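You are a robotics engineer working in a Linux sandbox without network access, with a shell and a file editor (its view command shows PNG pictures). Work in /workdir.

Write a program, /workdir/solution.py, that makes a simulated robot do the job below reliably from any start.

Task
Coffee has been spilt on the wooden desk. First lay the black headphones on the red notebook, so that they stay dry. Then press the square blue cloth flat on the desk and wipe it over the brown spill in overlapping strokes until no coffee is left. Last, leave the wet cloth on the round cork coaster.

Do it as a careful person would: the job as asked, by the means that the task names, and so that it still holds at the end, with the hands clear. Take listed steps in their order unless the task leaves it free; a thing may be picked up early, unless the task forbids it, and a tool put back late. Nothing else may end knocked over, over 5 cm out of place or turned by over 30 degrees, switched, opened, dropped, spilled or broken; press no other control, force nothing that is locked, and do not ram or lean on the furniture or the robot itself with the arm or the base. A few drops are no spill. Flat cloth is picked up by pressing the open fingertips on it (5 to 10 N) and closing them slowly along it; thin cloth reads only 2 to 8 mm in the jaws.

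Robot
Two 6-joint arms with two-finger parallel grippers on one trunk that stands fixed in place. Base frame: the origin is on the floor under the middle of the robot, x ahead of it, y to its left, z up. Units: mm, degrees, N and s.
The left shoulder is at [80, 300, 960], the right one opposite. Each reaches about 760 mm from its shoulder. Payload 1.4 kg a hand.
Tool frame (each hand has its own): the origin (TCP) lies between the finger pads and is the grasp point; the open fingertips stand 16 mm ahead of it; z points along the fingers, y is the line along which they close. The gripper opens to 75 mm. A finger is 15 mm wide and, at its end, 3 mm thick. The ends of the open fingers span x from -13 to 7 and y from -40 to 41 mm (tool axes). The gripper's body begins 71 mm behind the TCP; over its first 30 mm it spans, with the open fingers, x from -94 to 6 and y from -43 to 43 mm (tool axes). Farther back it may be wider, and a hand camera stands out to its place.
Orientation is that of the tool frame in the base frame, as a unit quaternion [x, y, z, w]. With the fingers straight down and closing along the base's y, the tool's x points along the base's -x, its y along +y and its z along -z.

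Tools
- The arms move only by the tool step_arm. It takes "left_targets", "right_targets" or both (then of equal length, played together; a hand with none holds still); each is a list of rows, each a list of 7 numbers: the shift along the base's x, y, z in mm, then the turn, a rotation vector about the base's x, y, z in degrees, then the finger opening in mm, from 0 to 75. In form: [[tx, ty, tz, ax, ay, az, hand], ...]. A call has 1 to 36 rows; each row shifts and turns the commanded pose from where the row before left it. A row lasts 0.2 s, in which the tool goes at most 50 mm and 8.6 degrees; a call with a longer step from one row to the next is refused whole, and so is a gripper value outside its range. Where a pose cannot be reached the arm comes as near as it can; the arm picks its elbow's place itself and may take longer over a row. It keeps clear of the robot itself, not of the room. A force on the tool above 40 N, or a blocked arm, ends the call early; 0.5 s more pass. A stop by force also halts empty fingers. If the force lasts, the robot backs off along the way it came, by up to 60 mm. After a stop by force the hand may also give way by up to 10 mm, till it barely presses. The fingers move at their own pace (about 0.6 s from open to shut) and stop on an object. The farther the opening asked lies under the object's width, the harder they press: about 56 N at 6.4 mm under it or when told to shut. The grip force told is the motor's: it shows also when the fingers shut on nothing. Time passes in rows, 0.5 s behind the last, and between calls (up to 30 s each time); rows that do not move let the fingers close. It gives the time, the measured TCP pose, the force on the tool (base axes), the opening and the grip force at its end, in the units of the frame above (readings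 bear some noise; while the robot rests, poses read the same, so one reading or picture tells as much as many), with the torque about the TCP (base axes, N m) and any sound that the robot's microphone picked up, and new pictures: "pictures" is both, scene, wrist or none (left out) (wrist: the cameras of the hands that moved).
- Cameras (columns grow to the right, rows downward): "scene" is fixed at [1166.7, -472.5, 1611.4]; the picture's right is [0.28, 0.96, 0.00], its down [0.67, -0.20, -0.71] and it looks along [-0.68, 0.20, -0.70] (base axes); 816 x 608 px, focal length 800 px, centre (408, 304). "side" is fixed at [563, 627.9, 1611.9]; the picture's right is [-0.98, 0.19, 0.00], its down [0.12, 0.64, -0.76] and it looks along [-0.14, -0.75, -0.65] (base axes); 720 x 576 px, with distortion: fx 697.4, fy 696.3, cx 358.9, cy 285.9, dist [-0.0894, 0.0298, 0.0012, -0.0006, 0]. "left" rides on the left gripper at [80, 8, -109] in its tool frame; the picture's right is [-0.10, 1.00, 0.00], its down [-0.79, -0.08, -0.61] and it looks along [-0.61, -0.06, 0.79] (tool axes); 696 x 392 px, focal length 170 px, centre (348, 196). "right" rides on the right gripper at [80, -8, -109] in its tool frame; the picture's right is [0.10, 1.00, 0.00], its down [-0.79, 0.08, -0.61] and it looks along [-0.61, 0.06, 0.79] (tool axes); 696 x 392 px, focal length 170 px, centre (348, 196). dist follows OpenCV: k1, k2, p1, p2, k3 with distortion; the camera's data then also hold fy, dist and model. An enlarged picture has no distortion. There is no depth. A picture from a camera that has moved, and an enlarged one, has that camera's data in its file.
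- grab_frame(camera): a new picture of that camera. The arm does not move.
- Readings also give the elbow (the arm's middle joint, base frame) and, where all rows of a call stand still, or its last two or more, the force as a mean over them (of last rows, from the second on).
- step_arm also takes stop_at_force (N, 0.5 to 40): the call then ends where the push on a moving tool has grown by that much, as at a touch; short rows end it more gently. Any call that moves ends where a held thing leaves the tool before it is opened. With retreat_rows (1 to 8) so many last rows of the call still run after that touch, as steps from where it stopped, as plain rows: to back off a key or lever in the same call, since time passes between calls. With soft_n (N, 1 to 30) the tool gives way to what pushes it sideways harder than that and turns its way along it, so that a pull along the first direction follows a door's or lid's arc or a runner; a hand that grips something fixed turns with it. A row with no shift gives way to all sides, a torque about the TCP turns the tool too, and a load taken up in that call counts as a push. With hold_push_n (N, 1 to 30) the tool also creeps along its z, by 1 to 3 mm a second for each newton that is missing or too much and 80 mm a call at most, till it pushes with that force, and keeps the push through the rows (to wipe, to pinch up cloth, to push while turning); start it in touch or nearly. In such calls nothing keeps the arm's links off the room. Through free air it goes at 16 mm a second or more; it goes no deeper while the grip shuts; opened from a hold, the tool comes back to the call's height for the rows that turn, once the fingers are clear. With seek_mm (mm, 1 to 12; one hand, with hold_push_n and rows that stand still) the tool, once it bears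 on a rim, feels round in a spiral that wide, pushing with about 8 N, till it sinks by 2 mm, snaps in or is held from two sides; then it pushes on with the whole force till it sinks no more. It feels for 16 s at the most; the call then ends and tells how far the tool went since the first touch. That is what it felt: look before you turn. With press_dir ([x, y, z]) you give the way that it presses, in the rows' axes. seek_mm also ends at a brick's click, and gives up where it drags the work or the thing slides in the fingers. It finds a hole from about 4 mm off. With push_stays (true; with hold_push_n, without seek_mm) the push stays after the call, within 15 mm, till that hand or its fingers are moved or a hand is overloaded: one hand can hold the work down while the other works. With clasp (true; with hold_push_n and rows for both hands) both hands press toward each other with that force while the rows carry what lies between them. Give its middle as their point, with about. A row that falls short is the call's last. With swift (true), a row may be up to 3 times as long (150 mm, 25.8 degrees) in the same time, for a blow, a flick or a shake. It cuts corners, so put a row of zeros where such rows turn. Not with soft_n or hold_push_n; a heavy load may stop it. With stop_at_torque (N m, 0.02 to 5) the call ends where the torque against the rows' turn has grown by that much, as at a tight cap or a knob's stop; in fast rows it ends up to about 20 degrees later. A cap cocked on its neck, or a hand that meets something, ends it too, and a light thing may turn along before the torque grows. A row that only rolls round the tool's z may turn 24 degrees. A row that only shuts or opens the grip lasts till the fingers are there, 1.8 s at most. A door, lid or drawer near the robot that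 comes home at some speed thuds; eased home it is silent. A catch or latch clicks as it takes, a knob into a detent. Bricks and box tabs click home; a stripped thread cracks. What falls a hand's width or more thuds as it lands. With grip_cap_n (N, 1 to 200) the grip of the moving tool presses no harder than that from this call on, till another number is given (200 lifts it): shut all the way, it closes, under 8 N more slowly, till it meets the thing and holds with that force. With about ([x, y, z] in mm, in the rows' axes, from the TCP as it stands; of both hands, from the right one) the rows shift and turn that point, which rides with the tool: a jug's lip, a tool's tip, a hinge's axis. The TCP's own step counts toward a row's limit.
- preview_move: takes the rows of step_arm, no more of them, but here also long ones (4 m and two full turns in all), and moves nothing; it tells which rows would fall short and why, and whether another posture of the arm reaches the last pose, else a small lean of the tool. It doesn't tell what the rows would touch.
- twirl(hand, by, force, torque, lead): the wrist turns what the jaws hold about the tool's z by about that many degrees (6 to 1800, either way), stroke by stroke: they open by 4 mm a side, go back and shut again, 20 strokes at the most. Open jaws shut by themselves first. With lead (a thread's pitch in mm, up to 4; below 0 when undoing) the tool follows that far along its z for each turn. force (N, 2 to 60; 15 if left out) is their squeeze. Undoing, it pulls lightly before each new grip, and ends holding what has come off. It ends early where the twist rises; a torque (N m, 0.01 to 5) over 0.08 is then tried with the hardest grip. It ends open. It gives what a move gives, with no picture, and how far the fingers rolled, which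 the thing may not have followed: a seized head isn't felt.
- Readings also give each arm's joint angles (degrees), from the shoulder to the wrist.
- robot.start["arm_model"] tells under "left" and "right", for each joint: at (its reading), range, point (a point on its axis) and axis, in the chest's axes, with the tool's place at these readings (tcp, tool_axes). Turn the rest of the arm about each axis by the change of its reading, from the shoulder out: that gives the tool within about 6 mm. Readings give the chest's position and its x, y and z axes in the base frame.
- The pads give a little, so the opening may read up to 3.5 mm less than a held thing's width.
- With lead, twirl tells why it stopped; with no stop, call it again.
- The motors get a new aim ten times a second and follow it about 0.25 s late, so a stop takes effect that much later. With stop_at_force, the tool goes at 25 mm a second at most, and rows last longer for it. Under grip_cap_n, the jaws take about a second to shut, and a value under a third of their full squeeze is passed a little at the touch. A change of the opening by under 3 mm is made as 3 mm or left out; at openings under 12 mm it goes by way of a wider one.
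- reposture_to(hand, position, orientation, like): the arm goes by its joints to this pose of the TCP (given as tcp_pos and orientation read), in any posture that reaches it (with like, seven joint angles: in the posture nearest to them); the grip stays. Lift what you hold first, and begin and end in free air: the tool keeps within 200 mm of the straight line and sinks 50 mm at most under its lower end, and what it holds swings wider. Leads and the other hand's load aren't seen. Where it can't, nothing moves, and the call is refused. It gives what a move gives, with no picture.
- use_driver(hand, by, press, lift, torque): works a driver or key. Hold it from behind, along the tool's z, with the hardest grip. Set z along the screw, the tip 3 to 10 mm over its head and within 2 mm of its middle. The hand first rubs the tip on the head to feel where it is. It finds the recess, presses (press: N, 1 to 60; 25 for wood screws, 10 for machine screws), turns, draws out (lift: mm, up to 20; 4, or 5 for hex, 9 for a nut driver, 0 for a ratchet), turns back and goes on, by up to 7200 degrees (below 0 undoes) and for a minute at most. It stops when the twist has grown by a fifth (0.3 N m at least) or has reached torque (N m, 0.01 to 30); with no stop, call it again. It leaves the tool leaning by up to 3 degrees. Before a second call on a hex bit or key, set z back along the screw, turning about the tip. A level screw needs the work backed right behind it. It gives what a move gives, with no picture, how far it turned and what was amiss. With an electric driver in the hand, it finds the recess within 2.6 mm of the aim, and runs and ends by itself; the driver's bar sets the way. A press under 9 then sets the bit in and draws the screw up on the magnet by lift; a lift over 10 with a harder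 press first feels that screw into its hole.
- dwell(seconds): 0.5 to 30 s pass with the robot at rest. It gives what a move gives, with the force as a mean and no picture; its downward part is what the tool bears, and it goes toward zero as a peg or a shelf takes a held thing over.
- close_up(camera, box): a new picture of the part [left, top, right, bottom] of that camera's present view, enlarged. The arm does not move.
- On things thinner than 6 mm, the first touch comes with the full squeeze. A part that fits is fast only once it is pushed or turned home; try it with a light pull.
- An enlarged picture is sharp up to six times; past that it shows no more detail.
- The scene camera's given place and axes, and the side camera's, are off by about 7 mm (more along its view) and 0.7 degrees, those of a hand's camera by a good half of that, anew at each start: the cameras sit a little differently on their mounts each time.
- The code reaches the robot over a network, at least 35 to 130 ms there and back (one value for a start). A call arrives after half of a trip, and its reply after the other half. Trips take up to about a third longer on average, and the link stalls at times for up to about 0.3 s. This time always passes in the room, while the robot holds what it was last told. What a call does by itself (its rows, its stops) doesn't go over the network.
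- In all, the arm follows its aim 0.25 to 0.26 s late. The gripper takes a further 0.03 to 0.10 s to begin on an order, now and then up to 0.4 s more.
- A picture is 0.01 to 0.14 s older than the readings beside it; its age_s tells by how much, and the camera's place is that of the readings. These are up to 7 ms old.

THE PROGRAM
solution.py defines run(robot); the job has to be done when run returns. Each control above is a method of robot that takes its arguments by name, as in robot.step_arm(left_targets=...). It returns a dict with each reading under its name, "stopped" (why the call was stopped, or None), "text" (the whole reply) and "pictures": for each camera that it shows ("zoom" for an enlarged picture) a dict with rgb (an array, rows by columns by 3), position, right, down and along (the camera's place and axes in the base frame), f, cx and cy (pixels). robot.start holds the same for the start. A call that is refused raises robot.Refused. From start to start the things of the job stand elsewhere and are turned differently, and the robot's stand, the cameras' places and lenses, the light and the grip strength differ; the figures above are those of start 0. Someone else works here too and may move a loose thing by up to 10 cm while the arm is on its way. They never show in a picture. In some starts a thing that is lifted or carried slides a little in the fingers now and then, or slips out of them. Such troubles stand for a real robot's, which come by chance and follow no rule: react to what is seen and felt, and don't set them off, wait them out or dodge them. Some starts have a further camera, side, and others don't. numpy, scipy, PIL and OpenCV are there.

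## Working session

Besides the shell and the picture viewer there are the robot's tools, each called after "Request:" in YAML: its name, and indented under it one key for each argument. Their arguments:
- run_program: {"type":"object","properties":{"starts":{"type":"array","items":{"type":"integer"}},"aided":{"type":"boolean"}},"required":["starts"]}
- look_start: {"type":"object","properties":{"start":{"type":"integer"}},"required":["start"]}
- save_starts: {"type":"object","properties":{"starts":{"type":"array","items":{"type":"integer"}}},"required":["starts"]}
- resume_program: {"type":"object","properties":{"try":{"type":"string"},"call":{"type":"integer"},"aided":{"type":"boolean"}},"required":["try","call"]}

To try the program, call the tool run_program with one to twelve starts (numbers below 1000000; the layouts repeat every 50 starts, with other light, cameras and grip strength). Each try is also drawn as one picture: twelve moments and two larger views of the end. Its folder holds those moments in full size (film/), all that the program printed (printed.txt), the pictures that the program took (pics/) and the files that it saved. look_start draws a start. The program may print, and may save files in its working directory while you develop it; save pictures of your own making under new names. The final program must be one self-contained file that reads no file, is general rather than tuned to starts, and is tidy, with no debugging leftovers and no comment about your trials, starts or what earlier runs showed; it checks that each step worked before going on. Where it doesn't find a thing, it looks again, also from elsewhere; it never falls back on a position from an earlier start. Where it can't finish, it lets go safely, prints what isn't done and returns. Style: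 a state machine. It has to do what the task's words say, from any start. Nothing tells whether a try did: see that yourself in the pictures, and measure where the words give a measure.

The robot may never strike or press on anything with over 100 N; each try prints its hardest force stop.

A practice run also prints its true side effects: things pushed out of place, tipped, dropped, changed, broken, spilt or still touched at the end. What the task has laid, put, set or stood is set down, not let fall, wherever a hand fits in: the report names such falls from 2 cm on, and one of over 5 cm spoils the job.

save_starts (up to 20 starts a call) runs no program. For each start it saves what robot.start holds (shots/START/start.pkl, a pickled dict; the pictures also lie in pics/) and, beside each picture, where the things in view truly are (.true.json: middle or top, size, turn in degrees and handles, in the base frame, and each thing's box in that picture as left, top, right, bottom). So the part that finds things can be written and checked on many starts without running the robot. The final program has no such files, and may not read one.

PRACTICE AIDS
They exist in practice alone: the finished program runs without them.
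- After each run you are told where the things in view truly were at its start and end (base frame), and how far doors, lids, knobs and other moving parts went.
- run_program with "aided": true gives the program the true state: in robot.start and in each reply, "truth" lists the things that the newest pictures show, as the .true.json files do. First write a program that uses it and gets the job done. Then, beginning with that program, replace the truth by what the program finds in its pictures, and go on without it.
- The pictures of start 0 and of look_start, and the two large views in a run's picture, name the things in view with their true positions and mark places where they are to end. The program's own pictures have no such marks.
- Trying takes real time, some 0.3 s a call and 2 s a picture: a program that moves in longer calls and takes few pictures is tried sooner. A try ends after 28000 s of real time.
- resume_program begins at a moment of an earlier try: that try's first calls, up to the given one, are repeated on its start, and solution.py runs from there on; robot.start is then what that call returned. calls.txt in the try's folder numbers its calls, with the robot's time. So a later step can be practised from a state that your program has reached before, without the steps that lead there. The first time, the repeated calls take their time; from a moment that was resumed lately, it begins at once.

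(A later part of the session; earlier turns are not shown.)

```bash
cd /workdir; mkdir -p dev out; cat > dev/ov.py <<'E'
import pickle,json,cv2,numpy as np,glob
ims=[]
for s in range(30):
    d=pickle.load(open(f'shots/{s}/start.pkl','rb'))
    T={}
    for f in glob.glob(f'shots/{s}/pics/*.true.json'):
        for t in json.load(open(f))['things']: T.setdefault(t['name'],t)
    print(s,list(d['pictures']),d['left_tcp_pos'],d['right_tcp_pos'],d['chest position'],d['pictures']['scene']['position'])
    for n in ['headphones','notebook','cleaning cloth','coaster']:
        t=T.get(n,{})
        print('    ',n,t.get('centre'),t.get('size'),t.get('yaw'),t.get('foot_top_z'),t.get('corners',''))
    print('    ',[ (k,T[k]['centre']) for k in T if k not in ['headphones','notebook','cleaning cloth','coaster']])
    im=d['pictures']['scene']['rgb'][:,:,::-1].copy()
    cv2.putText(im,str(s),(10,40),0,1.5,(0,255,255),3)
    ims.append(cv2.resize(im,None,fx=.6,fy=.6,interpolation=cv2.INTER_AREA))
for k in range(3):
    a=ims[k*12:k*12+12]
    while len(a)%4: a.append(a[0]*0)
    cv2.imwrite(f'out/ov{k}.png',np.vstack([np.hstack(a[i:i+4]) for i in range(0,len(a),4)]))
E
python3 dev/ov.py
```

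```text
0 ['scene', 'right', 'left', 'side'] [306.5, 300.4, 1013.8] [182.4, -524.4, 1010.7] [-0.0, -0.0, 960.2] [1166.7 -472.5 1611.4]
     headphones [721.0, -445.0, 862.0] [160.0, 204.0, 83.0] -90.0 [814.0, 910.0] 
     notebook [651.0, -230.0, 826.0] [155.0, 210.0, 13.0] 101.0 [820.0, 833.0] 
     cleaning cloth [423.0, 98.0, 821.0] None None None [[525.0, 1.0, 821.0], [512.0, 208.0, 822.0], [313.0, 198.0, 821.0], [326.0, -9.0, 821.0]]
     coaster [505.0, -412.0, 823.0] [100.0, 100.0, 6.0] -52.0 [820.0, 826.0] 
     [('usb stick', [586.0, 215.0, 824.0]), ('memory card', [585.0, 100.0, 825.0]), ('card tray', [585.0, 60.0, 825.0]), ('pen', [655.0, 150.0, 825.0]), ('spare windscreen', [705.0, 260.0, 868.0])]
1 ['scene', 'right', 'left', 'side'] [306.3, 297.3, 1015.5] [186.5, -528.8, 1014.5] [0.1, -0.1, 959.9] [ 551.9  619.6 1578.8]
     headphones [721.0, -445.0, 862.0] [160.0, 204.0, 83.0] -90.0 [814.0, 910.0] 
     notebook [689.0, -161.0, 826.0] [155.0, 210.0, 13.0] 4.0 [820.0, 833.0] 
     cleaning cloth [423.0, 98.0, 821.0] None None None [[525.0, 1.0, 821.0], [512.0, 208.0, 822.0], [313.0, 198.0, 821.0], [326.0, -9.0, 821.0]]
     coaster [527.0, -488.0, 823.0] [100.0, 100.0, 6.0] -125.0 [820.0, 826.0] 
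     [('usb stick', [586.0, 215.0, 824.0]), ('memory card', [585.0, 100.0, 825.0]), ('card tray', [585.0, 60.0, 825.0]), ('pen', [655.0, 150.0, 825.0]), ('spare windscreen', [705.0, 260.0, 868.0])]
2 ['scene', 'right', 'left', 'side'] [268.3, 43.3, 1017.2] [324.0, -275.4, 1015.7] [0.1, -0.1, 960.2] [1051.8 -600.8 1563.6]
     headphones [721.0, -395.0, 862.0] [160.0, 204.0, 83.0] -90.0 [814.0, 910.0] 
     notebook [692.0, -148.0, 826.0] [155.0, 210.0, 13.0] -86.0 [820.0, 833.0] 
     cleaning cloth [423.0, 148.0, 821.0] None None None [[525.0, 51.0, 821.0], [512.0, 258.0, 822.0], [313.0, 248.0, 821.0], [326.0, 41.0, 821.0]]
     coaster [357.0, -327.0, 823.0] [100.0, 100.0, 6.0] 179.0 [820.0, 826.0] 
     [('memory card', [585.0, 70.0, 825.0]), ('card tray', [585.0, 110.0, 825.0]), ('usb stick', [581.0, 220.0, 824.0])]
3 ['scene', 'right', 'left', 'side'] [305.9, 297.9, 1014.6] [210.5, -515.3, 1013.9] [-0.1, -0.0, 960.1] [ 620.6 -812.1 1612.1]
     headphones [721.0, -395.0, 862.0] [160.0, 204.0, 83.0] -90.0 [814.0, 910.0] 
     notebook [686.0, -125.0, 826.0] [155.0, 210.0, 13.0] 85.0 [820.0, 833.0] 
     cleaning cloth [423.0, 148.0, 821.0] None None None [[525.0, 51.0, 821.0], [512.0, 258.0, 822.0], [313.0, 248.0, 821.0], [326.0, 41.0, 821.0]]
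     coaster [449.0, -310.0, 823.0] [100.0, 100.0, 6.0] 99.0 [820.0, 826.0] 
     [('usb stick', [586.0, 265.0, 824.0]), ('memory card', [585.0, 150.0, 825.0]), ('card tray', [585.0, 110.0, 825.0]), ('pen', [655.0, 200.0, 825.0]), ('foam windscreen', [482.0, -735.0, 1249.0]), ('microphone', [518.0, -736.0, 1200.0]), ('spare windscreen', [705.0, 310.0, 868.0])]
4 ['scene', 'right', 'left', 'side'] [269.1, 38.6, 1017.4] [287.4, -269.8, 1015.0] [-0.1, 0.1, 959.9] [ 851.3  464.7 1602.4]
     headphones [721.0, -395.0, 862.0] [160.0, 204.0, 83.0] -90.0 [814.0, 910.0] 
     notebook [636.0, -112.0, 826.0] [155.0, 210.0, 13.0] 13.0 [820.0, 833.0] 
     cleaning cloth [423.0, 148.0, 821.0] None None None [[525.0, 51.0, 821.0], [512.0, 258.0, 822.0], [313.0, 248.0, 821.0], [326.0, 41.0, 821.0]]
     coaster [463.0, -333.0, 823.0] [100.0, 100.0, 6.0] -104.0 [820.0, 826.0] 
     [('memory card', [585.0, 70.0, 825.0]), ('card tray', [585.0, 110.0, 825.0]), ('usb stick', [581.0, 220.0, 824.0])]
5 ['scene', 'right', 'left', 'side'] [308.4, 297.9, 1011.0] [263.2, -346.1, 1011.4] [-0.1, -0.1, 959.8] [ 832.6 -708.4 1651.8]
     headphones [671.0, -445.0, 862.0] [160.0, 204.0, 83.0] -90.0 [814.0, 910.0] 
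     notebook [594.0, -161.0, 826.0] [155.0, 210.0, 13.0] 178.0 [820.0, 833.0] 
     cleaning cloth [373.0, 98.0, 821.0] None None None [[475.0, 2.0, 821.0], [462.0, 208.0, 822.0], [263.0, 198.0, 821.0], [276.0, -9.0, 821.0]]
     coaster [392.0, -570.0, 823.0] [100.0, 100.0, 6.0] 9.0 [820.0, 826.0] 
     [('usb stick', [535.0, 215.0, 824.0]), ('memory card', [535.0, 100.0, 825.0]), ('spare windscreen', [655.0, 260.0, 868.0]), ('card tray', [535.0, 60.0, 825.0]), ('pen', [605.0, 150.0, 825.0]), ('rechargeable cell', [675.0, 192.0, 831.0]), ('cell tray', [675.0, 145.0, 827.0])]
6 ['scene', 'right', 'left', 'side'] [306.1, 302.8, 1014.2] [157.5, -538.3, 1013.6] [-0.0, 0.1, 960.0] [ 731.7 -886.  1587.9]
     headphones [621.0, -495.0, 862.0] [160.0, 204.0, 83.0] -90.0 [814.0, 910.0] 
     notebook [616.0, -207.0, 826.0] [155.0, 210.0, 13.0] -24.0 [820.0, 833.0] 
     cleaning cloth [323.0, 48.0, 821.0] None None None [[425.0, -48.0, 821.0], [412.0, 158.0, 822.0], [213.0, 148.0, 821.0], [226.0, -59.0, 821.0]]
     coaster [317.0, -623.0, 823.0] [100.0, 100.0, 6.0] -130.0 [820.0, 826.0] 
     [('usb stick', [486.0, 165.0, 824.0]), ('spare windscreen', [605.0, 210.0, 868.0]), ('memory card', [485.0, 50.0, 825.0]), ('pen', [555.0, 100.0, 825.0]), ('card tray', [485.0, 10.0, 825.0]), ('rechargeable cell', [625.0, 142.0, 831.0]), ('cell tray', [625.0, 95.0, 827.0])]
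7 ['scene', 'right', 'left', 'side'] [306.2, 302.2, 1015.2] [276.8, -282.3, 1014.9] [-0.0, -0.2, 960.0] [ 934.8 -666.9 1622.7]
     headphones [671.0, -445.0, 862.0] [160.0, 204.0, 83.0] -90.0 [814.0, 910.0] 
     notebook [640.0, -149.0, 826.0] [155.0, 210.0, 13.0] 30.0 [820.0, 833.0] 
     cleaning cloth [373.0, 98.0, 821.0] None None None [[475.0, 1.0, 821.0], [462.0, 208.0, 822.0], [263.0, 198.0, 821.0], [276.0, -9.0, 821.0]]
     coaster [459.0, -466.0, 823.0] [100.0, 100.0, 6.0] -74.0 [820.0, 826.0] 
     [('usb stick', [536.0, 215.0, 824.0]), ('memory card', [535.0, 100.0, 825.0]), ('spare windscreen', [655.0, 260.0, 868.0]), ('pen', [605.0, 150.0, 825.0]), ('card tray', [535.0, 60.0, 825.0]), ('rechargeable cell', [675.0, 192.0, 831.0]), ('cell tray', [675.0, 145.0, 827.0])]
8 ['scene', 'right', 'left', 'side'] [305.4, 301.7, 1014.8] [268.5, -413.2, 1014.6] [-0.0, 0.1, 959.8] [  554.7 -1328.4  1632. ]
     headphones [671.0, -495.0, 862.0] [160.0, 204.0, 83.0] -90.0 [814.0, 910.0] 
     notebook [609.0, -229.0, 826.0] [155.0, 210.0, 13.0] 76.0 [820.0, 833.0] 
     cleaning cloth [373.0, 48.0, 821.0] None None None [[475.0, -48.0, 821.0], [462.0, 158.0, 822.0], [263.0, 148.0, 821.0], [276.0, -59.0, 821.0]]
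     coaster [284.0, -519.0, 823.0] [100.0, 100.0, 6.0] -146.0 [820.0, 826.0] 
     [('usb stick', [535.0, 165.0, 824.0]), ('spare windscreen', [655.0, 210.0, 868.0]), ('memory card', [535.0, 50.0, 825.0]), ('pen', [605.0, 100.0, 825.0]), ('card tray', [535.0, 10.0, 825.0]), ('rechargeable cell', [675.0, 142.0, 831.0])]
9 ['scene', 'right', 'left', 'side'] [306.2, 298.8, 1015.5] [325.8, -295.4, 1015.1] [-0.1, 0.1, 959.9] [ 945.2 -410.4 1710.7]
     headphones [621.0, -395.0, 862.0] [160.0, 204.0, 83.0] -90.0 [814.0, 910.0] 
     notebook [620.0, -150.0, 826.0] [155.0, 210.0, 13.0] 0.0 [820.0, 833.0] 
     cleaning cloth [323.0, 148.0, 821.0] None None None [[425.0, 52.0, 821.0], [412.0, 258.0, 822.0], [213.0, 248.0, 821.0], [226.0, 41.0, 821.0]]
     coaster [380.0, -502.0, 823.0] [100.0, 100.0, 6.0] -25.0 [820.0, 826.0] 
     [('usb stick', [486.0, 265.0, 824.0]), ('memory card', [485.0, 150.0, 825.0]), ('card tray', [485.0, 110.0, 825.0]), ('pen', [555.0, 200.0, 825.0]), ('spare windscreen', [605.0, 310.0, 868.0]), ('rechargeable cell', [625.0, 242.0, 831.0]), ('cell tray', [625.0, 195.0, 827.0])]
10 ['scene', 'right', 'left', 'side'] [305.7, 302.1, 1014.9] [288.3, -385.8, 1015.2] [-0.0, 0.1, 959.9] [ 708.8 -898.2 1519.2]
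     headphones [671.0, -445.0, 862.0] [160.0, 204.0, 83.0] -90.0 [814.0, 910.0] 
     notebook [592.0, -206.0, 826.0] [155.0, 210.0, 13.0] -20.0 [820.0, 833.0] 
     cleaning cloth [373.0, 98.0, 821.0] None None None [[475.0, 1.0, 821.0], [462.0, 208.0, 822.0], [263.0, 198.0, 821.0], [276.0, -9.0, 821.0]]
     coaster [292.0, -469.0, 823.0] [100.0, 100.0, 6.0] 172.0 [820.0, 826.0] 
     [('usb stick', [536.0, 215.0, 824.0]), ('memory card', [535.0, 100.0, 825.0]), ('spare windscreen', [655.0, 260.0, 868.0]), ('pen', [605.0, 150.0, 825.0]), ('card tray', [535.0, 60.0, 825.0]), ('rechargeable cell', [675.0, 192.0, 831.0]), ('cell tray', [675.0, 145.0, 827.0])]
11 ['scene', 'right', 'left', 'side'] [307.9, 300.3, 1015.0] [279.1, -277.8, 1014.8] [0.1, -0.0, 959.9] [ 851.5 -510.5 1704.4]
     headphones [621.0, -395.0, 862.0] [160.0, 204.0, 83.0] -90.0 [814.0, 910.0] 
     notebook [603.0, -136.0, 826.0] [155.0, 210.0, 13.0] 169.0 [820.0, 833.0] 
     cleaning cloth [323.0, 148.0, 821.0] None None None [[425.0, 52.0, 821.0], [412.0, 258.0, 822.0], [213.0, 248.0, 821.0], [226.0, 41.0, 821.0]]
     coaster [366.0, -458.0, 823.0] [100.0, 100.0, 6.0] 5.0 [820.0, 826.0] 
     [('usb stick', [485.0, 265.0, 824.0]), ('memory card', [485.0, 150.0, 825.0]), ('card tray', [485.0, 110.0, 825.0]), ('pen', [555.0, 200.0, 825.0]), ('spare windscreen', [605.0, 310.0, 868.0]), ('rechargeable cell', [625.0, 242.0, 831.0]), ('cell tray', [625.0, 195.0, 827.0])]
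12 ['scene', 'right', 'left', 'side'] [306.2, 300.1, 1016.2] [326.1, -331.4, 1015.5] [0.1, -0.1, 960.1] [1035.7 -534.6 1675.5]
     headphones [721.0, -445.0, 862.0] [160.0, 204.0, 83.0] -90.0 [814.0, 910.0] 
     notebook [692.0, -162.0, 826.0] [155.0, 210.0, 13.0] 24.0 [820.0, 833.0] 
     cleaning cloth [423.0, 98.0, 821.0] None None None [[525.0, 1.0, 821.0], [512.0, 208.0, 822.0], [313.0, 198.0, 821.0], [326.0, -9.0, 821.0]]
     coaster [404.0, -499.0, 823.0] [100.0, 100.0, 6.0] -173.0 [820.0, 826.0] 
     [('usb stick', [586.0, 215.0, 824.0]), ('memory card', [585.0, 100.0, 825.0]), ('card tray', [585.0, 60.0, 825.0]), ('pen', [655.0, 150.0, 825.0]), ('spare windscreen', [705.0, 260.0, 868.0])]
13 ['scene', 'right', 'left', 'side'] [305.7, 300.1, 1014.3] [289.8, -321.8, 1014.7] [0.0, 0.2, 960.0] [1049.   -67.4 1730.5]
     headphones [671.0, -395.0, 862.0] [160.0, 204.0, 83.0] -90.0 [814.0, 910.0] 
     notebook [662.0, -114.0, 826.0] [155.0, 210.0, 13.0] -81.0 [820.0, 833.0] 
     cleaning cloth [373.0, 148.0, 821.0] None None None [[475.0, 51.0, 821.0], [462.0, 258.0, 822.0], [263.0, 248.0, 821.0], [276.0, 41.0, 821.0]]
     coaster [302.0, -407.0, 823.0] [100.0, 100.0, 6.0] -72.0 [820.0, 826.0] 
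     [('usb stick', [536.0, 265.0, 824.0]), ('memory card', [535.0, 150.0, 825.0]), ('card tray', [535.0, 110.0, 825.0]), ('pen', [605.0, 200.0, 825.0]), ('spare windscreen', [655.0, 310.0, 868.0]), ('rechargeable cell', [675.0, 242.0, 831.0]), ('cell tray', [675.0, 195.0, 827.0])]
14 ['scene', 'right', 'left', 'side'] [307.8, 299.9, 1015.6] [285.1, -271.8, 1015.2] [-0.1, -0.1, 960.0] [1159.  -233.4 1558.2]
     headphones [671.0, -395.0, 862.0] [160.0, 204.0, 83.0] -90.0 [814.0, 910.0] 
     notebook [645.0, -109.0, 826.0] [155.0, 210.0, 13.0] -89.0 [820.0, 833.0] 
     cleaning cloth [373.0, 148.0, 821.0] None None None [[475.0, 51.0, 821.0], [462.0, 258.0, 822.0], [263.0, 248.0, 821.0], [276.0, 41.0, 821.0]]
     coaster [299.0, -512.0, 823.0] [100.0, 100.0, 6.0] -110.0 [820.0, 826.0] 
     [('usb stick', [536.0, 265.0, 824.0]), ('memory card', [535.0, 150.0, 825.0]), ('card tray', [535.0, 110.0, 825.0]), ('pen', [605.0, 200.0, 825.0]), ('spare windscreen', [655.0, 310.0, 868.0]), ('rechargeable cell', [675.0, 242.0, 831.0]), ('cell tray', [675.0, 195.0, 827.0])]
15 ['scene', 'right', 'left', 'side'] [306.2, 299.6, 1014.3] [268.1, -289.2, 1014.4] [0.1, -0.1, 960.1] [1015.2 -633.4 1587. ]
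     headphones [671.0, -445.0, 862.0] [160.0, 204.0, 83.0] -90.0 [814.0, 910.0] 
     notebook [623.0, -190.0, 826.0] [155.0, 210.0, 13.0] -100.0 [820.0, 833.0] 
     cleaning cloth [373.0, 98.0, 821.0] None None None [[475.0, 2.0, 821.0], [462.0, 208.0, 822.0], [263.0, 198.0, 821.0], [276.0, -9.0, 821.0]]
     coaster [285.0, -435.0, 823.0] [100.0, 100.0, 6.0] 134.0 [820.0, 826.0] 
     [('usb stick', [535.0, 215.0, 824.0]), ('memory card', [535.0, 100.0, 825.0]), ('spare windscreen', [655.0, 260.0, 868.0]), ('card tray', [535.0, 60.0, 825.0]), ('pen', [605.0, 150.0, 825.0]), ('rechargeable cell', [675.0, 192.0, 831.0]), ('cell tray', [675.0, 145.0, 827.0])]
16 ['scene', 'right', 'left', 'side'] [268.2, 45.2, 1016.4] [279.2, -278.6, 1015.2] [-0.1, 0.3, 959.9] [ 921.5 -409.6 1732. ]
     headphones [671.0, -395.0, 862.0] [160.0, 204.0, 83.0] -90.0 [814.0, 910.0] 
     notebook [602.0, -104.0, 826.0] [155.0, 210.0, 13.0] -88.0 [820.0, 833.0] 
     cleaning cloth [373.0, 148.0, 821.0] None None None [[475.0, 52.0, 821.0], [462.0, 258.0, 822.0], [263.0, 248.0, 821.0], [276.0, 41.0, 821.0]]
     coaster [430.0, -410.0, 823.0] [100.0, 100.0, 6.0] 129.0 [820.0, 826.0] 
     [('memory card', [535.0, 70.0, 825.0]), ('card tray', [535.0, 110.0, 825.0]), ('usb stick', [531.0, 220.0, 824.0]), ('pen', [605.0, 200.0, 825.0])]
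17 ['scene', 'right', 'left', 'side'] [306.0, 299.8, 1015.3] [274.7, -284.2, 1015.0] [0.1, -0.0, 960.0] [ 764.9 -748.  1650.1]
     headphones [671.0, -445.0, 862.0] [160.0, 204.0, 83.0] -90.0 [814.0, 910.0] 
     notebook [613.0, -228.0, 826.0] [155.0, 210.0, 13.0] -172.0 [820.0, 833.0] 
     cleaning cloth [373.0, 98.0, 821.0] None None None [[475.0, 1.0, 821.0], [462.0, 208.0, 822.0], [263.0, 198.0, 821.0], [276.0, -9.0, 821.0]]
     coaster [425.0, -440.0, 823.0] [100.0, 100.0, 6.0] 95.0 [820.0, 826.0] 
     [('usb stick', [536.0, 215.0, 824.0]), ('memory card', [535.0, 100.0, 825.0]), ('spare windscreen', [655.0, 260.0, 868.0]), ('card tray', [535.0, 60.0, 825.0]), ('pen', [605.0, 150.0, 825.0]), ('rechargeable cell', [675.0, 192.0, 831.0]), ('cell tray', [675.0, 145.0, 827.0])]
18 ['scene', 'right', 'left', 'side'] [268.0, 39.3, 1017.3] [206.0, -516.3, 1014.3] [-0.1, -0.1, 960.1] [1032.8  406.1 1482.1]
     headphones [721.0, -395.0, 862.0] [160.0, 204.0, 83.0] -90.0 [814.0, 910.0] 
     notebook [664.0, -105.0, 826.0] [155.0, 210.0, 13.0] 40.0 [820.0, 833.0] 
     cleaning cloth [423.0, 148.0, 821.0] None None None [[525.0, 51.0, 821.0], [512.0, 258.0, 822.0], [313.0, 248.0, 821.0], [326.0, 41.0, 821.0]]
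     coaster [356.0, -341.0, 823.0] [100.0, 100.0, 6.0] -122.0 [820.0, 826.0] 
     [('memory card', [585.0, 70.0, 825.0]), ('card tray', [585.0, 110.0, 825.0]), ('usb stick', [581.0, 220.0, 824.0]), ('foam windscreen', [482.0, -735.0, 1249.0]), ('microphone', [518.0, -736.0, 1200.0])]
19 ['scene', 'right', 'left', 'side'] [304.2, 298.9, 1014.9] [257.7, -297.6, 1014.6] [0.1, -0.0, 959.9] [1057.2 -466.2 1603.3]
     headphones [671.0, -395.0, 862.0] [160.0, 204.0, 83.0] -90.0 [814.0, 910.0] 
     notebook [646.0, -154.0, 826.0] [155.0, 210.0, 13.0] 172.0 [820.0, 833.0] 
     cleaning cloth [373.0, 148.0, 821.0] None None None [[475.0, 52.0, 821.0], [462.0, 258.0, 822.0], [263.0, 248.0, 821.0], [276.0, 41.0, 821.0]]
     coaster [298.0, -474.0, 823.0] [100.0, 100.0, 6.0] -15.0 [820.0, 826.0] 
     [('usb stick', [535.0, 265.0, 824.0]), ('memory card', [535.0, 150.0, 825.0]), ('card tray', [535.0, 110.0, 825.0]), ('pen', [605.0, 200.0, 825.0]), ('spare windscreen', [655.0, 310.0, 868.0]), ('rechargeable cell', [675.0, 242.0, 831.0]), ('cell tray', [675.0, 195.0, 827.0])]
20 ['scene', 'right', 'left', 'side'] [270.8, 39.8, 1016.0] [278.5, -278.5, 1015.1] [0.1, -0.1, 960.1] [1002.4 -378.2 1726.2]
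     headphones [721.0, -395.0, 862.0] [160.0, 204.0, 83.0] -90.0 [814.0, 910.0] 
     notebook [689.0, -145.0, 826.0] [155.0, 210.0, 13.0] 119.0 [820.0, 833.0] 
     cleaning cloth [423.0, 148.0, 821.0] None None None [[525.0, 52.0, 821.0], [512.0, 258.0, 822.0], [313.0, 248.0, 821.0], [326.0, 41.0, 821.0]]
     coaster [325.0, -442.0, 823.0] [100.0, 100.0, 6.0] 74.0 [820.0, 826.0] 
     [('memory card', [585.0, 70.0, 825.0]), ('card tray', [585.0, 110.0, 825.0]), ('usb stick', [581.0, 220.0, 824.0])]
21 ['scene', 'right', 'left', 'side'] [306.1, 300.1, 1015.8] [295.8, -351.1, 1015.2] [0.0, 0.0, 960.0] [ 773.   590.6 1478.4]
     headphones [721.0, -445.0, 862.0] [160.0, 204.0, 83.0] -90.0 [814.0, 910.0] 
     notebook [714.0, -150.0, 826.0] [155.0, 210.0, 13.0] -94.0 [820.0, 833.0] 
     cleaning cloth [423.0, 98.0, 821.0] None None None [[525.0, 1.0, 821.0], [512.0, 208.0, 822.0], [313.0, 198.0, 821.0], [326.0, -9.0, 821.0]]
     coaster [380.0, -588.0, 823.0] [100.0, 100.0, 6.0] -138.0 [820.0, 826.0] 
     [('usb stick', [586.0, 215.0, 824.0]), ('memory card', [585.0, 100.0, 825.0]), ('card tray', [585.0, 60.0, 825.0]), ('pen', [655.0, 150.0, 825.0]), ('spare windscreen', [705.0, 260.0, 868.0])]
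22 ['scene', 'right', 'left', 'side'] [306.0, 301.5, 1015.6] [318.5, -346.8, 1015.3] [-0.2, 0.1, 960.0] [1019.  -715.4 1579.1]
     headphones [671.0, -495.0, 862.0] [160.0, 204.0, 83.0] -90.0 [814.0, 910.0] 
     notebook [640.0, -232.0, 826.0] [155.0, 210.0, 13.0] 46.0 [820.0, 833.0] 
     cleaning cloth [373.0, 48.0, 821.0] None None None [[475.0, -49.0, 821.0], [462.0, 158.0, 822.0], [263.0, 148.0, 821.0], [276.0, -59.0, 821.0]]
     coaster [390.0, -629.0, 823.0] [100.0, 100.0, 6.0] -99.0 [820.0, 826.0] 
     [('usb stick', [536.0, 165.0, 824.0]), ('spare windscreen', [655.0, 210.0, 868.0]), ('memory card', [535.0, 50.0, 825.0]), ('pen', [605.0, 100.0, 825.0]), ('card tray', [535.0, 10.0, 825.0]), ('rechargeable cell', [675.0, 142.0, 831.0])]
23 ['scene', 'right', 'left', 'side'] [305.5, 298.0, 1014.9] [254.0, -300.5, 1014.7] [0.1, -0.1, 960.1] [1096.  -353.4 1608.2]
     headphones [621.0, -395.0, 862.0] [160.0, 204.0, 83.0] -90.0 [814.0, 910.0] 
     notebook [553.0, -175.0, 826.0] [155.0, 210.0, 13.0] -88.0 [820.0, 833.0] 
     cleaning cloth [323.0, 148.0, 821.0] None None None [[425.0, 52.0, 821.0], [412.0, 258.0, 822.0], [213.0, 248.0, 821.0], [226.0, 41.0, 821.0]]
     coaster [340.0, -513.0, 823.0] [100.0, 100.0, 6.0] 161.0 [820.0, 826.0] 
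     [('usb stick', [485.0, 265.0, 824.0]), ('memory card', [485.0, 150.0, 825.0]), ('card tray', [485.0, 110.0, 825.0]), ('pen', [555.0, 200.0, 825.0]), ('spare windscreen', [605.0, 310.0, 868.0]), ('rechargeable cell', [625.0, 242.0, 831.0]), ('cell tray', [625.0, 195.0, 827.0])]
24 ['scene', 'right', 'left', 'side'] [305.7, 302.6, 1015.3] [312.9, -376.6, 1015.7] [0.0, 0.1, 960.1] [1020.6 -375.3 1732.4]
     headphones [671.0, -445.0, 862.0] [160.0, 204.0, 83.0] -90.0 [814.0, 910.0] 
     notebook [600.0, -215.0, 826.0] [155.0, 210.0, 13.0] -76.0 [820.0, 833.0] 
     cleaning cloth [373.0, 98.0, 821.0] None None None [[475.0, 2.0, 821.0], [462.0, 208.0, 822.0], [263.0, 198.0, 821.0], [276.0, -9.0, 821.0]]
     coaster [373.0, -355.0, 823.0] [100.0, 100.0, 6.0] 172.0 [820.0, 826.0] 
     [('usb stick', [535.0, 215.0, 824.0]), ('memory card', [535.0, 100.0, 825.0]), ('spare windscreen', [655.0, 260.0, 868.0]), ('pen', [605.0, 150.0, 825.0]), ('card tray', [535.0, 60.0, 825.0]), ('rechargeable cell', [675.0, 192.0, 831.0]), ('cell tray', [675.0, 145.0, 827.0]), ('ctrl key', [604.0, -655.0, 826.0])]
25 ['scene', 'right', 'left', 'side'] [268.6, 33.1, 1014.6] [209.4, -510.6, 1015.7] [-0.1, -0.1, 960.1] [1062.9 -686.4 1984.6]
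     headphones [721.0, -395.0, 862.0] [160.0, 204.0, 83.0] -90.0 [814.0, 910.0] 
     notebook [676.0, -89.0, 826.0] [155.0, 210.0, 13.0] -70.0 [820.0, 833.0] 
     cleaning cloth [423.0, 148.0, 821.0] None None None [[525.0, 51.0, 821.0], [512.0, 258.0, 822.0], [313.0, 248.0, 821.0], [326.0, 41.0, 821.0]]
     coaster [392.0, -323.0, 823.0] [100.0, 100.0, 6.0] 61.0 [820.0, 826.0] 
     [('memory card', [585.0, 70.0, 825.0]), ('card tray', [585.0, 110.0, 825.0]), ('usb stick', [581.0, 220.0, 824.0]), ('microphone', [518.0, -736.0, 1200.0]), ('foam windscreen', [482.0, -735.0, 1249.0])]
26 ['scene', 'right', 'left', 'side'] [305.2, 299.8, 1013.5] [158.9, -536.3, 1012.7] [-0.1, 0.0, 960.0] [ 972.5  187.4 1706. ]
     headphones [671.0, -495.0, 862.0] [160.0, 204.0, 83.0] -90.0 [814.0, 910.0] 
     notebook [603.0, -288.0, 826.0] [155.0, 210.0, 13.0] 84.0 [820.0, 833.0] 
     cleaning cloth [373.0, 48.0, 821.0] None None None [[475.0, -48.0, 821.0], [462.0, 158.0, 822.0], [263.0, 148.0, 821.0], [276.0, -59.0, 821.0]]
     coaster [396.0, -593.0, 823.0] [100.0, 100.0, 6.0] -163.0 [820.0, 826.0] 
     [('usb stick', [535.0, 165.0, 824.0]), ('spare windscreen', [655.0, 210.0, 868.0]), ('memory card', [535.0, 50.0, 825.0]), ('pen', [605.0, 100.0, 825.0]), ('card tray', [535.0, 10.0, 825.0]), ('rechargeable cell', [675.0, 142.0, 831.0])]
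27 ['scene', 'right', 'left', 'side'] [306.2, 300.5, 1015.7] [306.2, -404.0, 1015.5] [-0.1, -0.1, 959.9] [ 745.7 -726.6 1717.5]
     headphones [721.0, -445.0, 862.0] [160.0, 204.0, 83.0] -90.0 [814.0, 910.0] 
     notebook [666.0, -144.0, 826.0] [155.0, 210.0, 13.0] -177.0 [820.0, 833.0] 
     cleaning cloth [423.0, 98.0, 821.0] None None None [[525.0, 2.0, 821.0], [512.0, 208.0, 822.0], [313.0, 198.0, 821.0], [326.0, -9.0, 821.0]]
     coaster [438.0, -563.0, 823.0] [100.0, 100.0, 6.0] -64.0 [820.0, 826.0] 
     [('usb stick', [585.0, 215.0, 824.0]), ('memory card', [585.0, 100.0, 825.0]), ('card tray', [585.0, 60.0, 825.0]), ('pen', [655.0, 150.0, 825.0]), ('spare windscreen', [705.0, 260.0, 868.0])]
28 ['scene', 'right', 'left', 'side'] [304.3, 297.8, 1014.7] [332.5, -304.5, 1015.2] [-0.0, 0.1, 960.1] [ 761.4 -763.7 1640.5]
     headphones [671.0, -445.0, 862.0] [160.0, 204.0, 83.0] -90.0 [814.0, 910.0] 
     notebook [600.0, -182.0, 826.0] [155.0, 210.0, 13.0] -178.0 [820.0, 833.0] 
     cleaning cloth [373.0, 98.0, 821.0] None None None [[475.0, 1.0, 821.0], [462.0, 208.0, 822.0], [263.0, 198.0, 821.0], [276.0, -9.0, 821.0]]
     coaster [357.0, -319.0, 823.0] [100.0, 100.0, 6.0] -35.0 [820.0, 826.0] 
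     [('usb stick', [536.0, 215.0, 824.0]), ('memory card', [535.0, 100.0, 825.0]), ('spare windscreen', [655.0, 260.0, 868.0]), ('card tray', [535.0, 60.0, 825.0]), ('pen', [605.0, 150.0, 825.0]), ('rechargeable cell', [675.0, 192.0, 831.0]), ('cell tray', [675.0, 145.0, 827.0])]
29 ['scene', 'right', 'left', 'side'] [305.1, 299.7, 1014.5] [279.2, -316.3, 1014.9] [0.0, -0.0, 960.1] [ 583.9  735.1 1462. ]
     headphones [721.0, -445.0, 862.0] [160.0, 204.0, 83.0] -90.0 [814.0, 910.0] 
     notebook [641.0, -195.0, 826.0] [155.0, 210.0, 13.0] -11.0 [820.0, 833.0] 
     cleaning cloth [423.0, 98.0, 821.0] None None None [[525.0, 1.0, 821.0], [512.0, 208.0, 822.0], [313.0, 198.0, 821.0], [326.0, -9.0, 821.0]]
     coaster [394.0, -365.0, 823.0] [100.0, 100.0, 6.0] -9.0 [820.0, 826.0] 
     [('usb stick', [586.0, 215.0, 824.0]), ('memory card', [585.0, 100.0, 825.0]), ('card tray', [585.0, 60.0, 825.0]), ('pen', [655.0, 150.0, 825.0]), ('spare windscreen', [705.0, 260.0, 868.0])]
```

View /workdir/out/ov0.png

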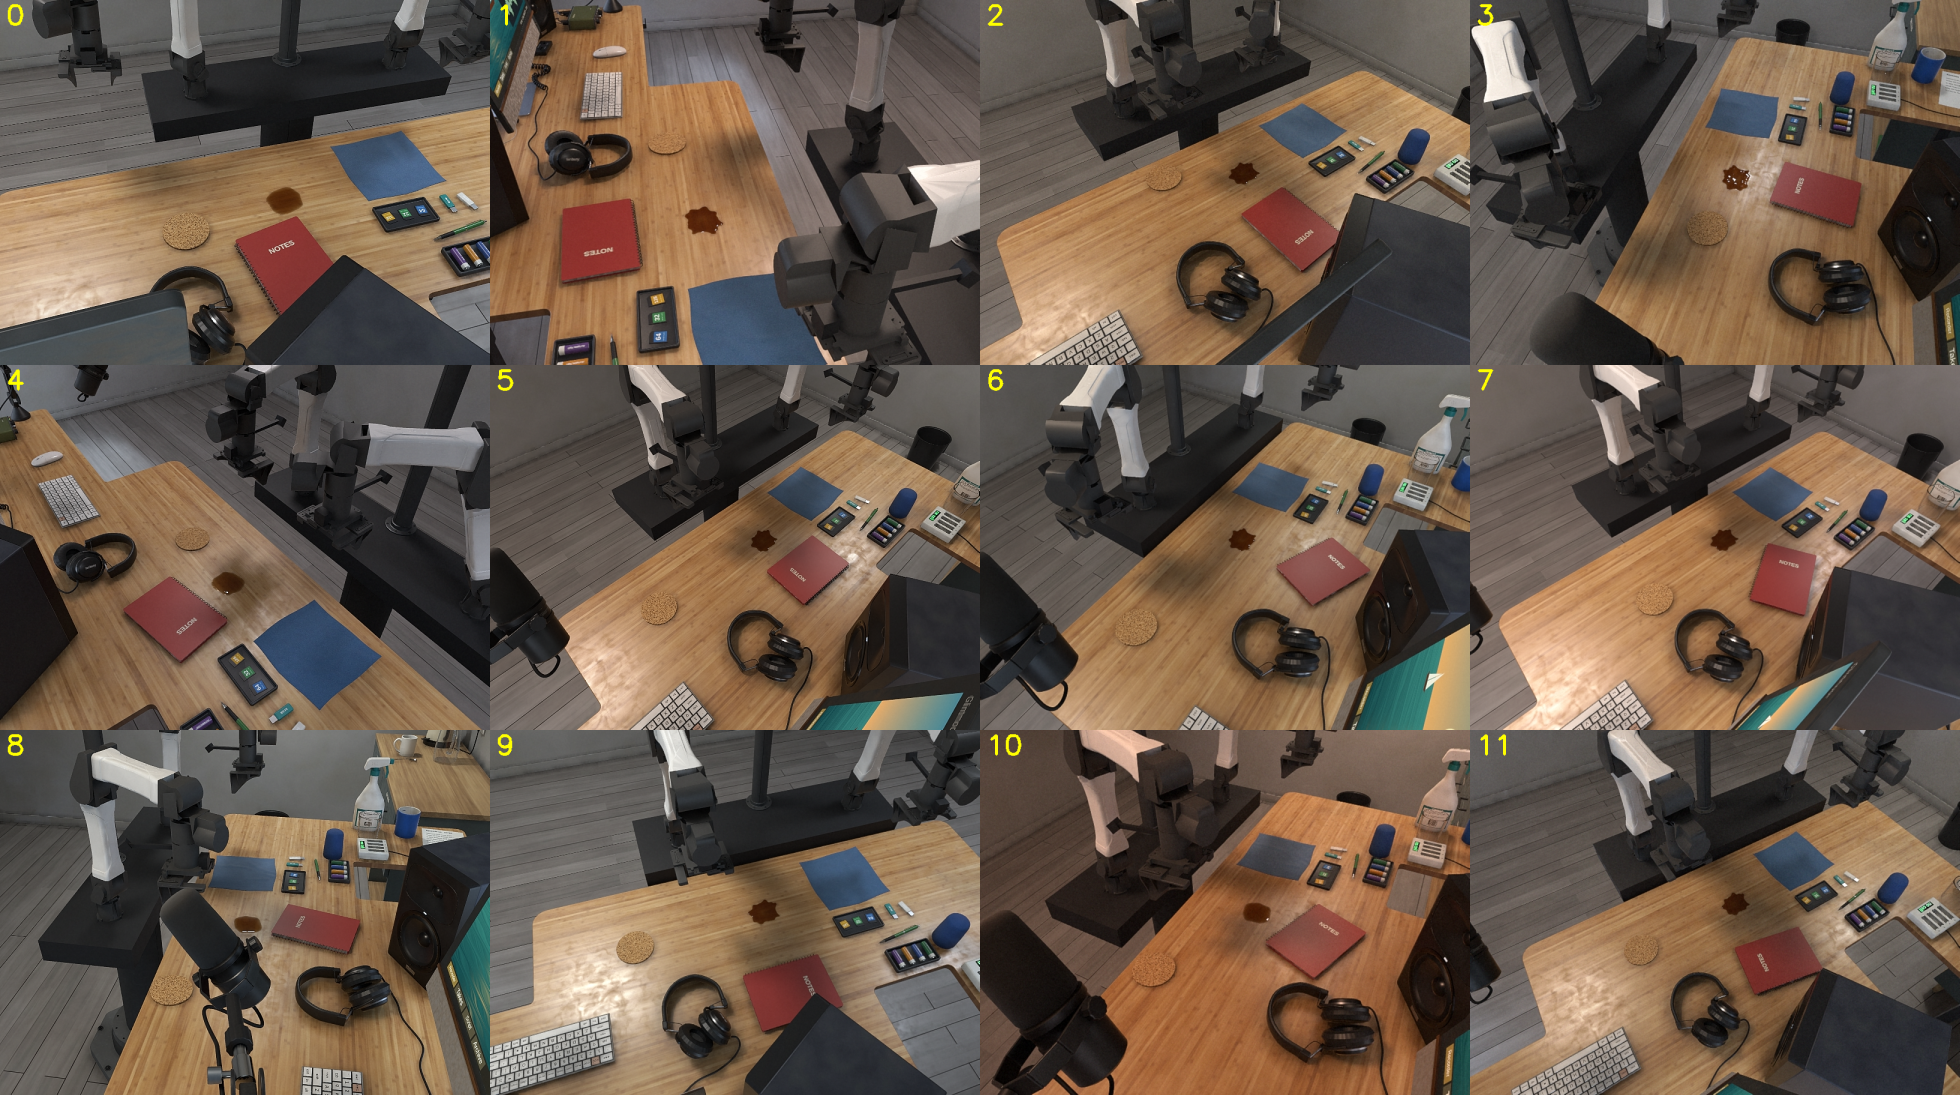

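View /workdir/out/ov1.png

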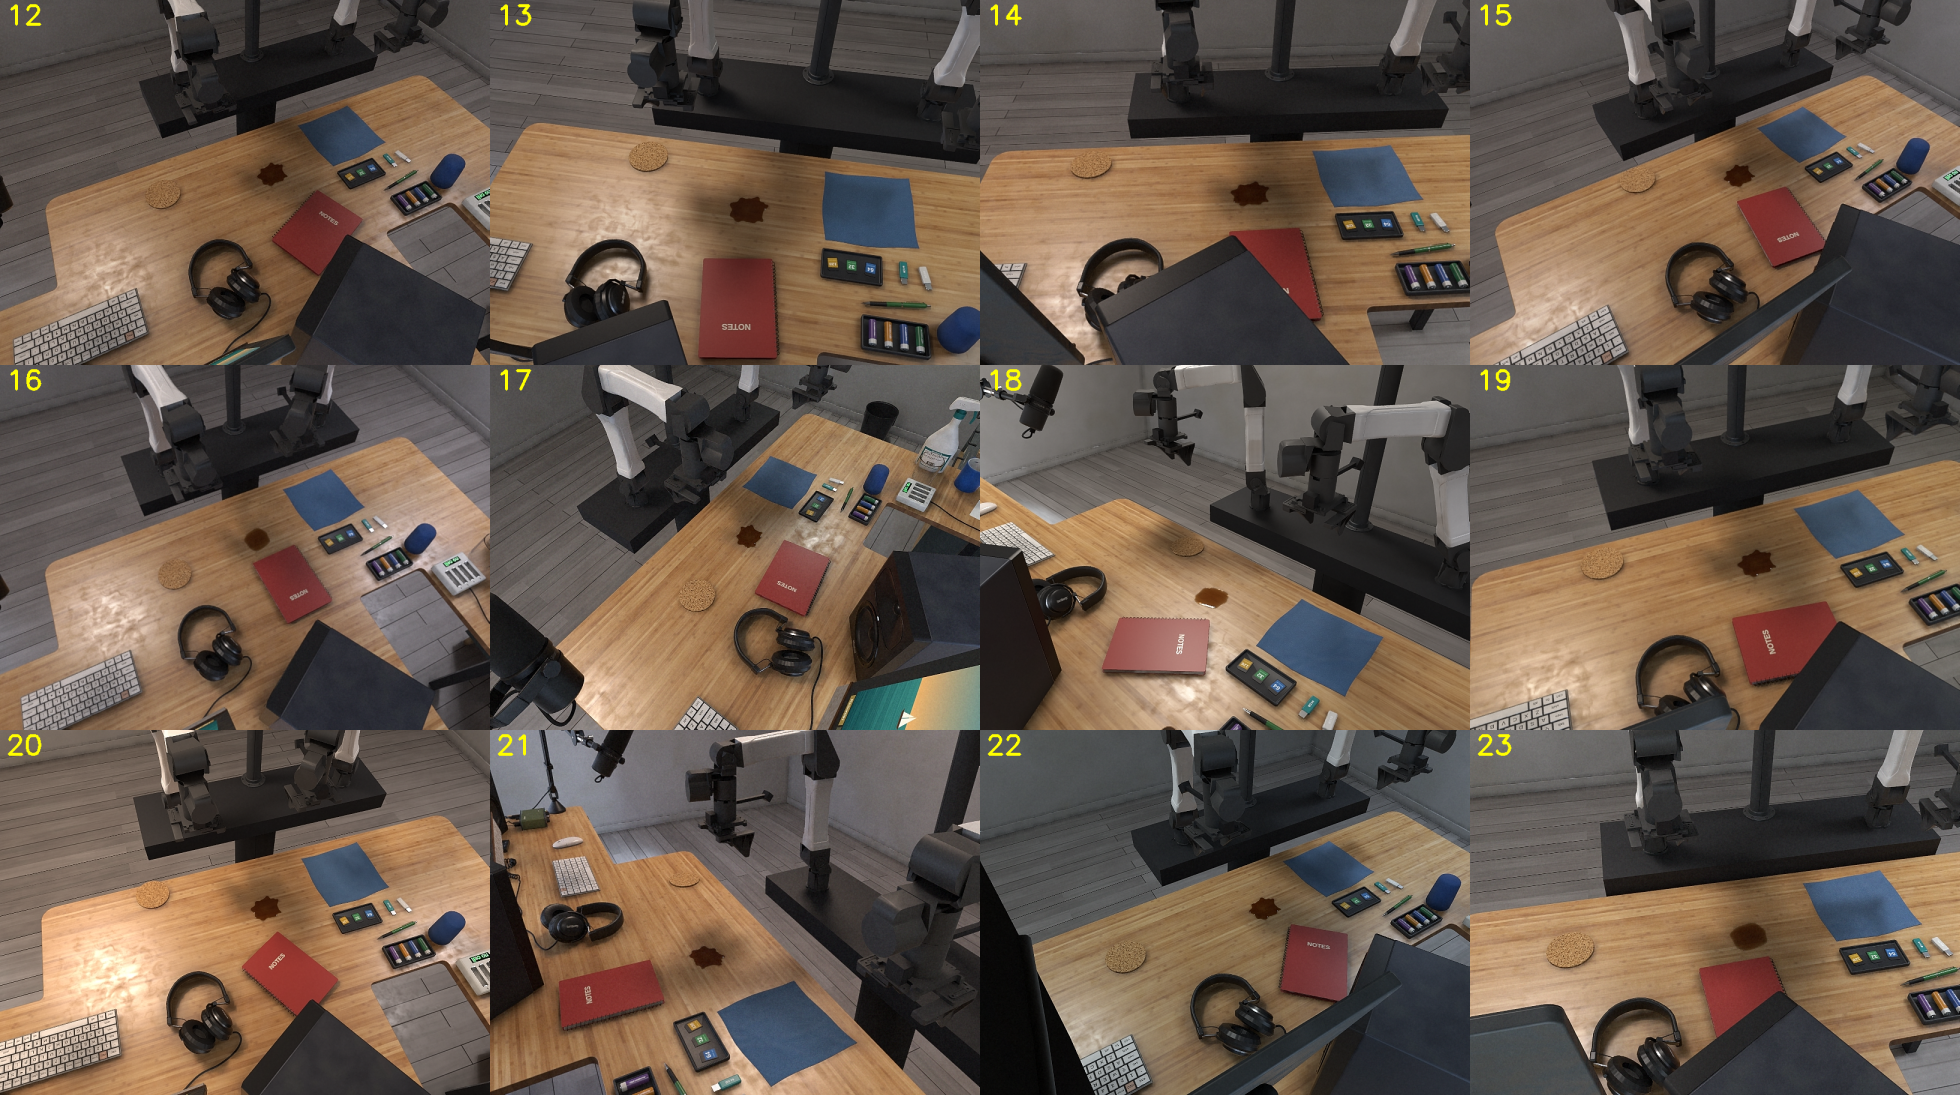

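```bash
cd /workdir; cat > dev/common.py <<'E'
import pickle,json,cv2,numpy as np,glob
def load(s):
    d=pickle.load(open(f'/workdir/shots/{s}/start.pkl','rb'))
    T={}
    for f in glob.glob(f'/workdir/shots/{s}/pics/*.true.json'):
        for t in json.load(open(f))['things']: T.setdefault(t['name'],t)
    return d,T
def project(p,P):
    d=np.asarray(P,float)-np.asarray(p['position'])
    z=d@np.asarray(p['along']); z=np.where(z>1,z,np.nan)
    x=d@np.asarray(p['right'])/z; y=d@np.asarray(p['down'])/z
    if p.get('dist') is not None:
        k1,k2,p1,p2,k3=p['dist']; r=x*x+y*y; g=1+r*(k1+r*(k2+r*k3))
        x,y=x*g+2*p1*x*y+p2*(r+2*x*x),y*g+p1*(r+2*y*y)+2*p2*x*y
    return np.stack([p['cx']+p['f']*x,p['cy']+p.get('fy',p['f'])*y],-1)
def top(p,z=820,x0=150,x1=950,y0=-800,y1=400,res=2):
    # rows: x decreasing ; cols: y decreasing
    X,Y=np.meshgrid(np.arange(x1,x0,-res),np.arange(y1,y0,-res),indexing='ij')
    uv=np.nan_to_num(project(p,np.stack([X,Y,0*X+z],-1)),nan=-9).astype(np.float32)
    return cv2.remap(p['rgb'],uv[...,0],uv[...,1],cv2.INTER_LINEAR)
def loadpic(path):
    p=json.load(open(path.replace('.png','.json')))
    p={k:(np.array(v) if isinstance(v,list) else v) for k,v in p.items()}
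    p['rgb']=cv2.imread(path)[:,:,::-1].copy()
    return p
def tile(ims,n):
    ims=list(ims)
    while len(ims)%n: ims.append(ims[0]*0)
    return np.vstack([np.hstack(ims[i:i+n]) for i in range(0,len(ims),n)])
E
cat > dev/ov2.py <<'E'
from common import *
ims=[]
for s in range(30):
    d,T=load(s)
    im=d['pictures']['side']['rgb'][:,:,::-1].copy()
    print(s,d['pictures']['side']['position'],d['pictures']['scene']['f'],d['pictures']['side']['f'],d['pictures']['left']['f'])
    cv2.putText(im,str(s),(10,40),0,1.5,(0,255,255),3)
    ims.append(cv2.resize(im,None,fx=.45,fy=.45,interpolation=cv2.INTER_AREA))
cv2.imwrite('../out/ov0.png',tile(ims,6))
ims=[]
for s in range(30):
    d,T=load(s)
    im=top(d['pictures']['scene'],res=3)[:,:,::-1].copy()
    cv2.putText(im,str(s),(10,40),0,1,(0,255,255),2)
    ims.append(im)
cv2.imwrite('../out/ov1.png',tile(ims,5))
E
cd dev; python3 ov2.py
```

```text
0 [ 563.   627.9 1611.9] 800.4 697.4 170.4
1 [   53.6 -1053.1  1794.6] 835.2 709.0 170.4
2 [ 687.9  591.3 1564.2] 607.5 582.8 170.4
3 [ 385.9  590.8 1612.6] 642.3 649.0 170.4
4 [ 676.9 -793.1 1601.9] 664.2 550.0 170.4
5 [ 583.3  478.7 1652.5] 541.6 619.9 170.4
6 [ 397.5  448.6 1708. ] 603.0 618.7 170.4
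7 [ 506.2  512.4 1723.9] 577.9 696.4 170.4
8 [ 973.9  546.3 1466.2] 835.2 569.6 170.4
9 [ 868.1  254.1 1711.3] 632.1 642.6 170.4
10 [1058.8  120.5 1712.4] 639.8 551.9 170.4
11 [ 950.1  148.  1705. ] 553.4 540.0 170.4
12 [  631.7 -1087.9  1871.6] 601.6 709.0 170.4
13 [ 451.3 -939.6 1998. ] 784.4 709.0 170.4
14 [ 826.4  568.1 1452.5] 749.7 521.3 170.4
15 [ 668.   637.1 1587.9] 617.9 628.6 170.4
16 [ 540.3  414.9 1732.4] 564.7 596.2 170.4
17 [ 831.6  944.2 1677.9] 554.1 709.0 170.4
18 [ 767.4 -879.1 1481.3] 668.6 603.6 170.4
19 [ 906.8  771.1 1803.9] 733.4 709.0 170.4
20 [ 700.8  409.8 1726.8] 603.0 553.6 170.4
21 [ 832.5 -925.7 1477.5] 709.0 587.4 170.4
22 [ -91.3 -783.7 1503.2] 634.0 526.3 170.4
23 [  489.2 -1005.7  1951.2] 835.2 709.0 170.4
24 [1088.1  461.7 1452.9] 644.0 556.1 170.4
25 [1159.8 -123.5 1621.9] 752.5 630.3 170.4
26 [ 829.2 -688.4 1705. ] 656.8 462.8 170.4
27 [1066.9  399.8 1510.7] 534.7 518.8 170.4
28 [ 775.4  808.9 1876.8] 566.3 709.0 170.4
29 [ 863.  -572.4 1766.7] 835.2 462.4 170.4
```

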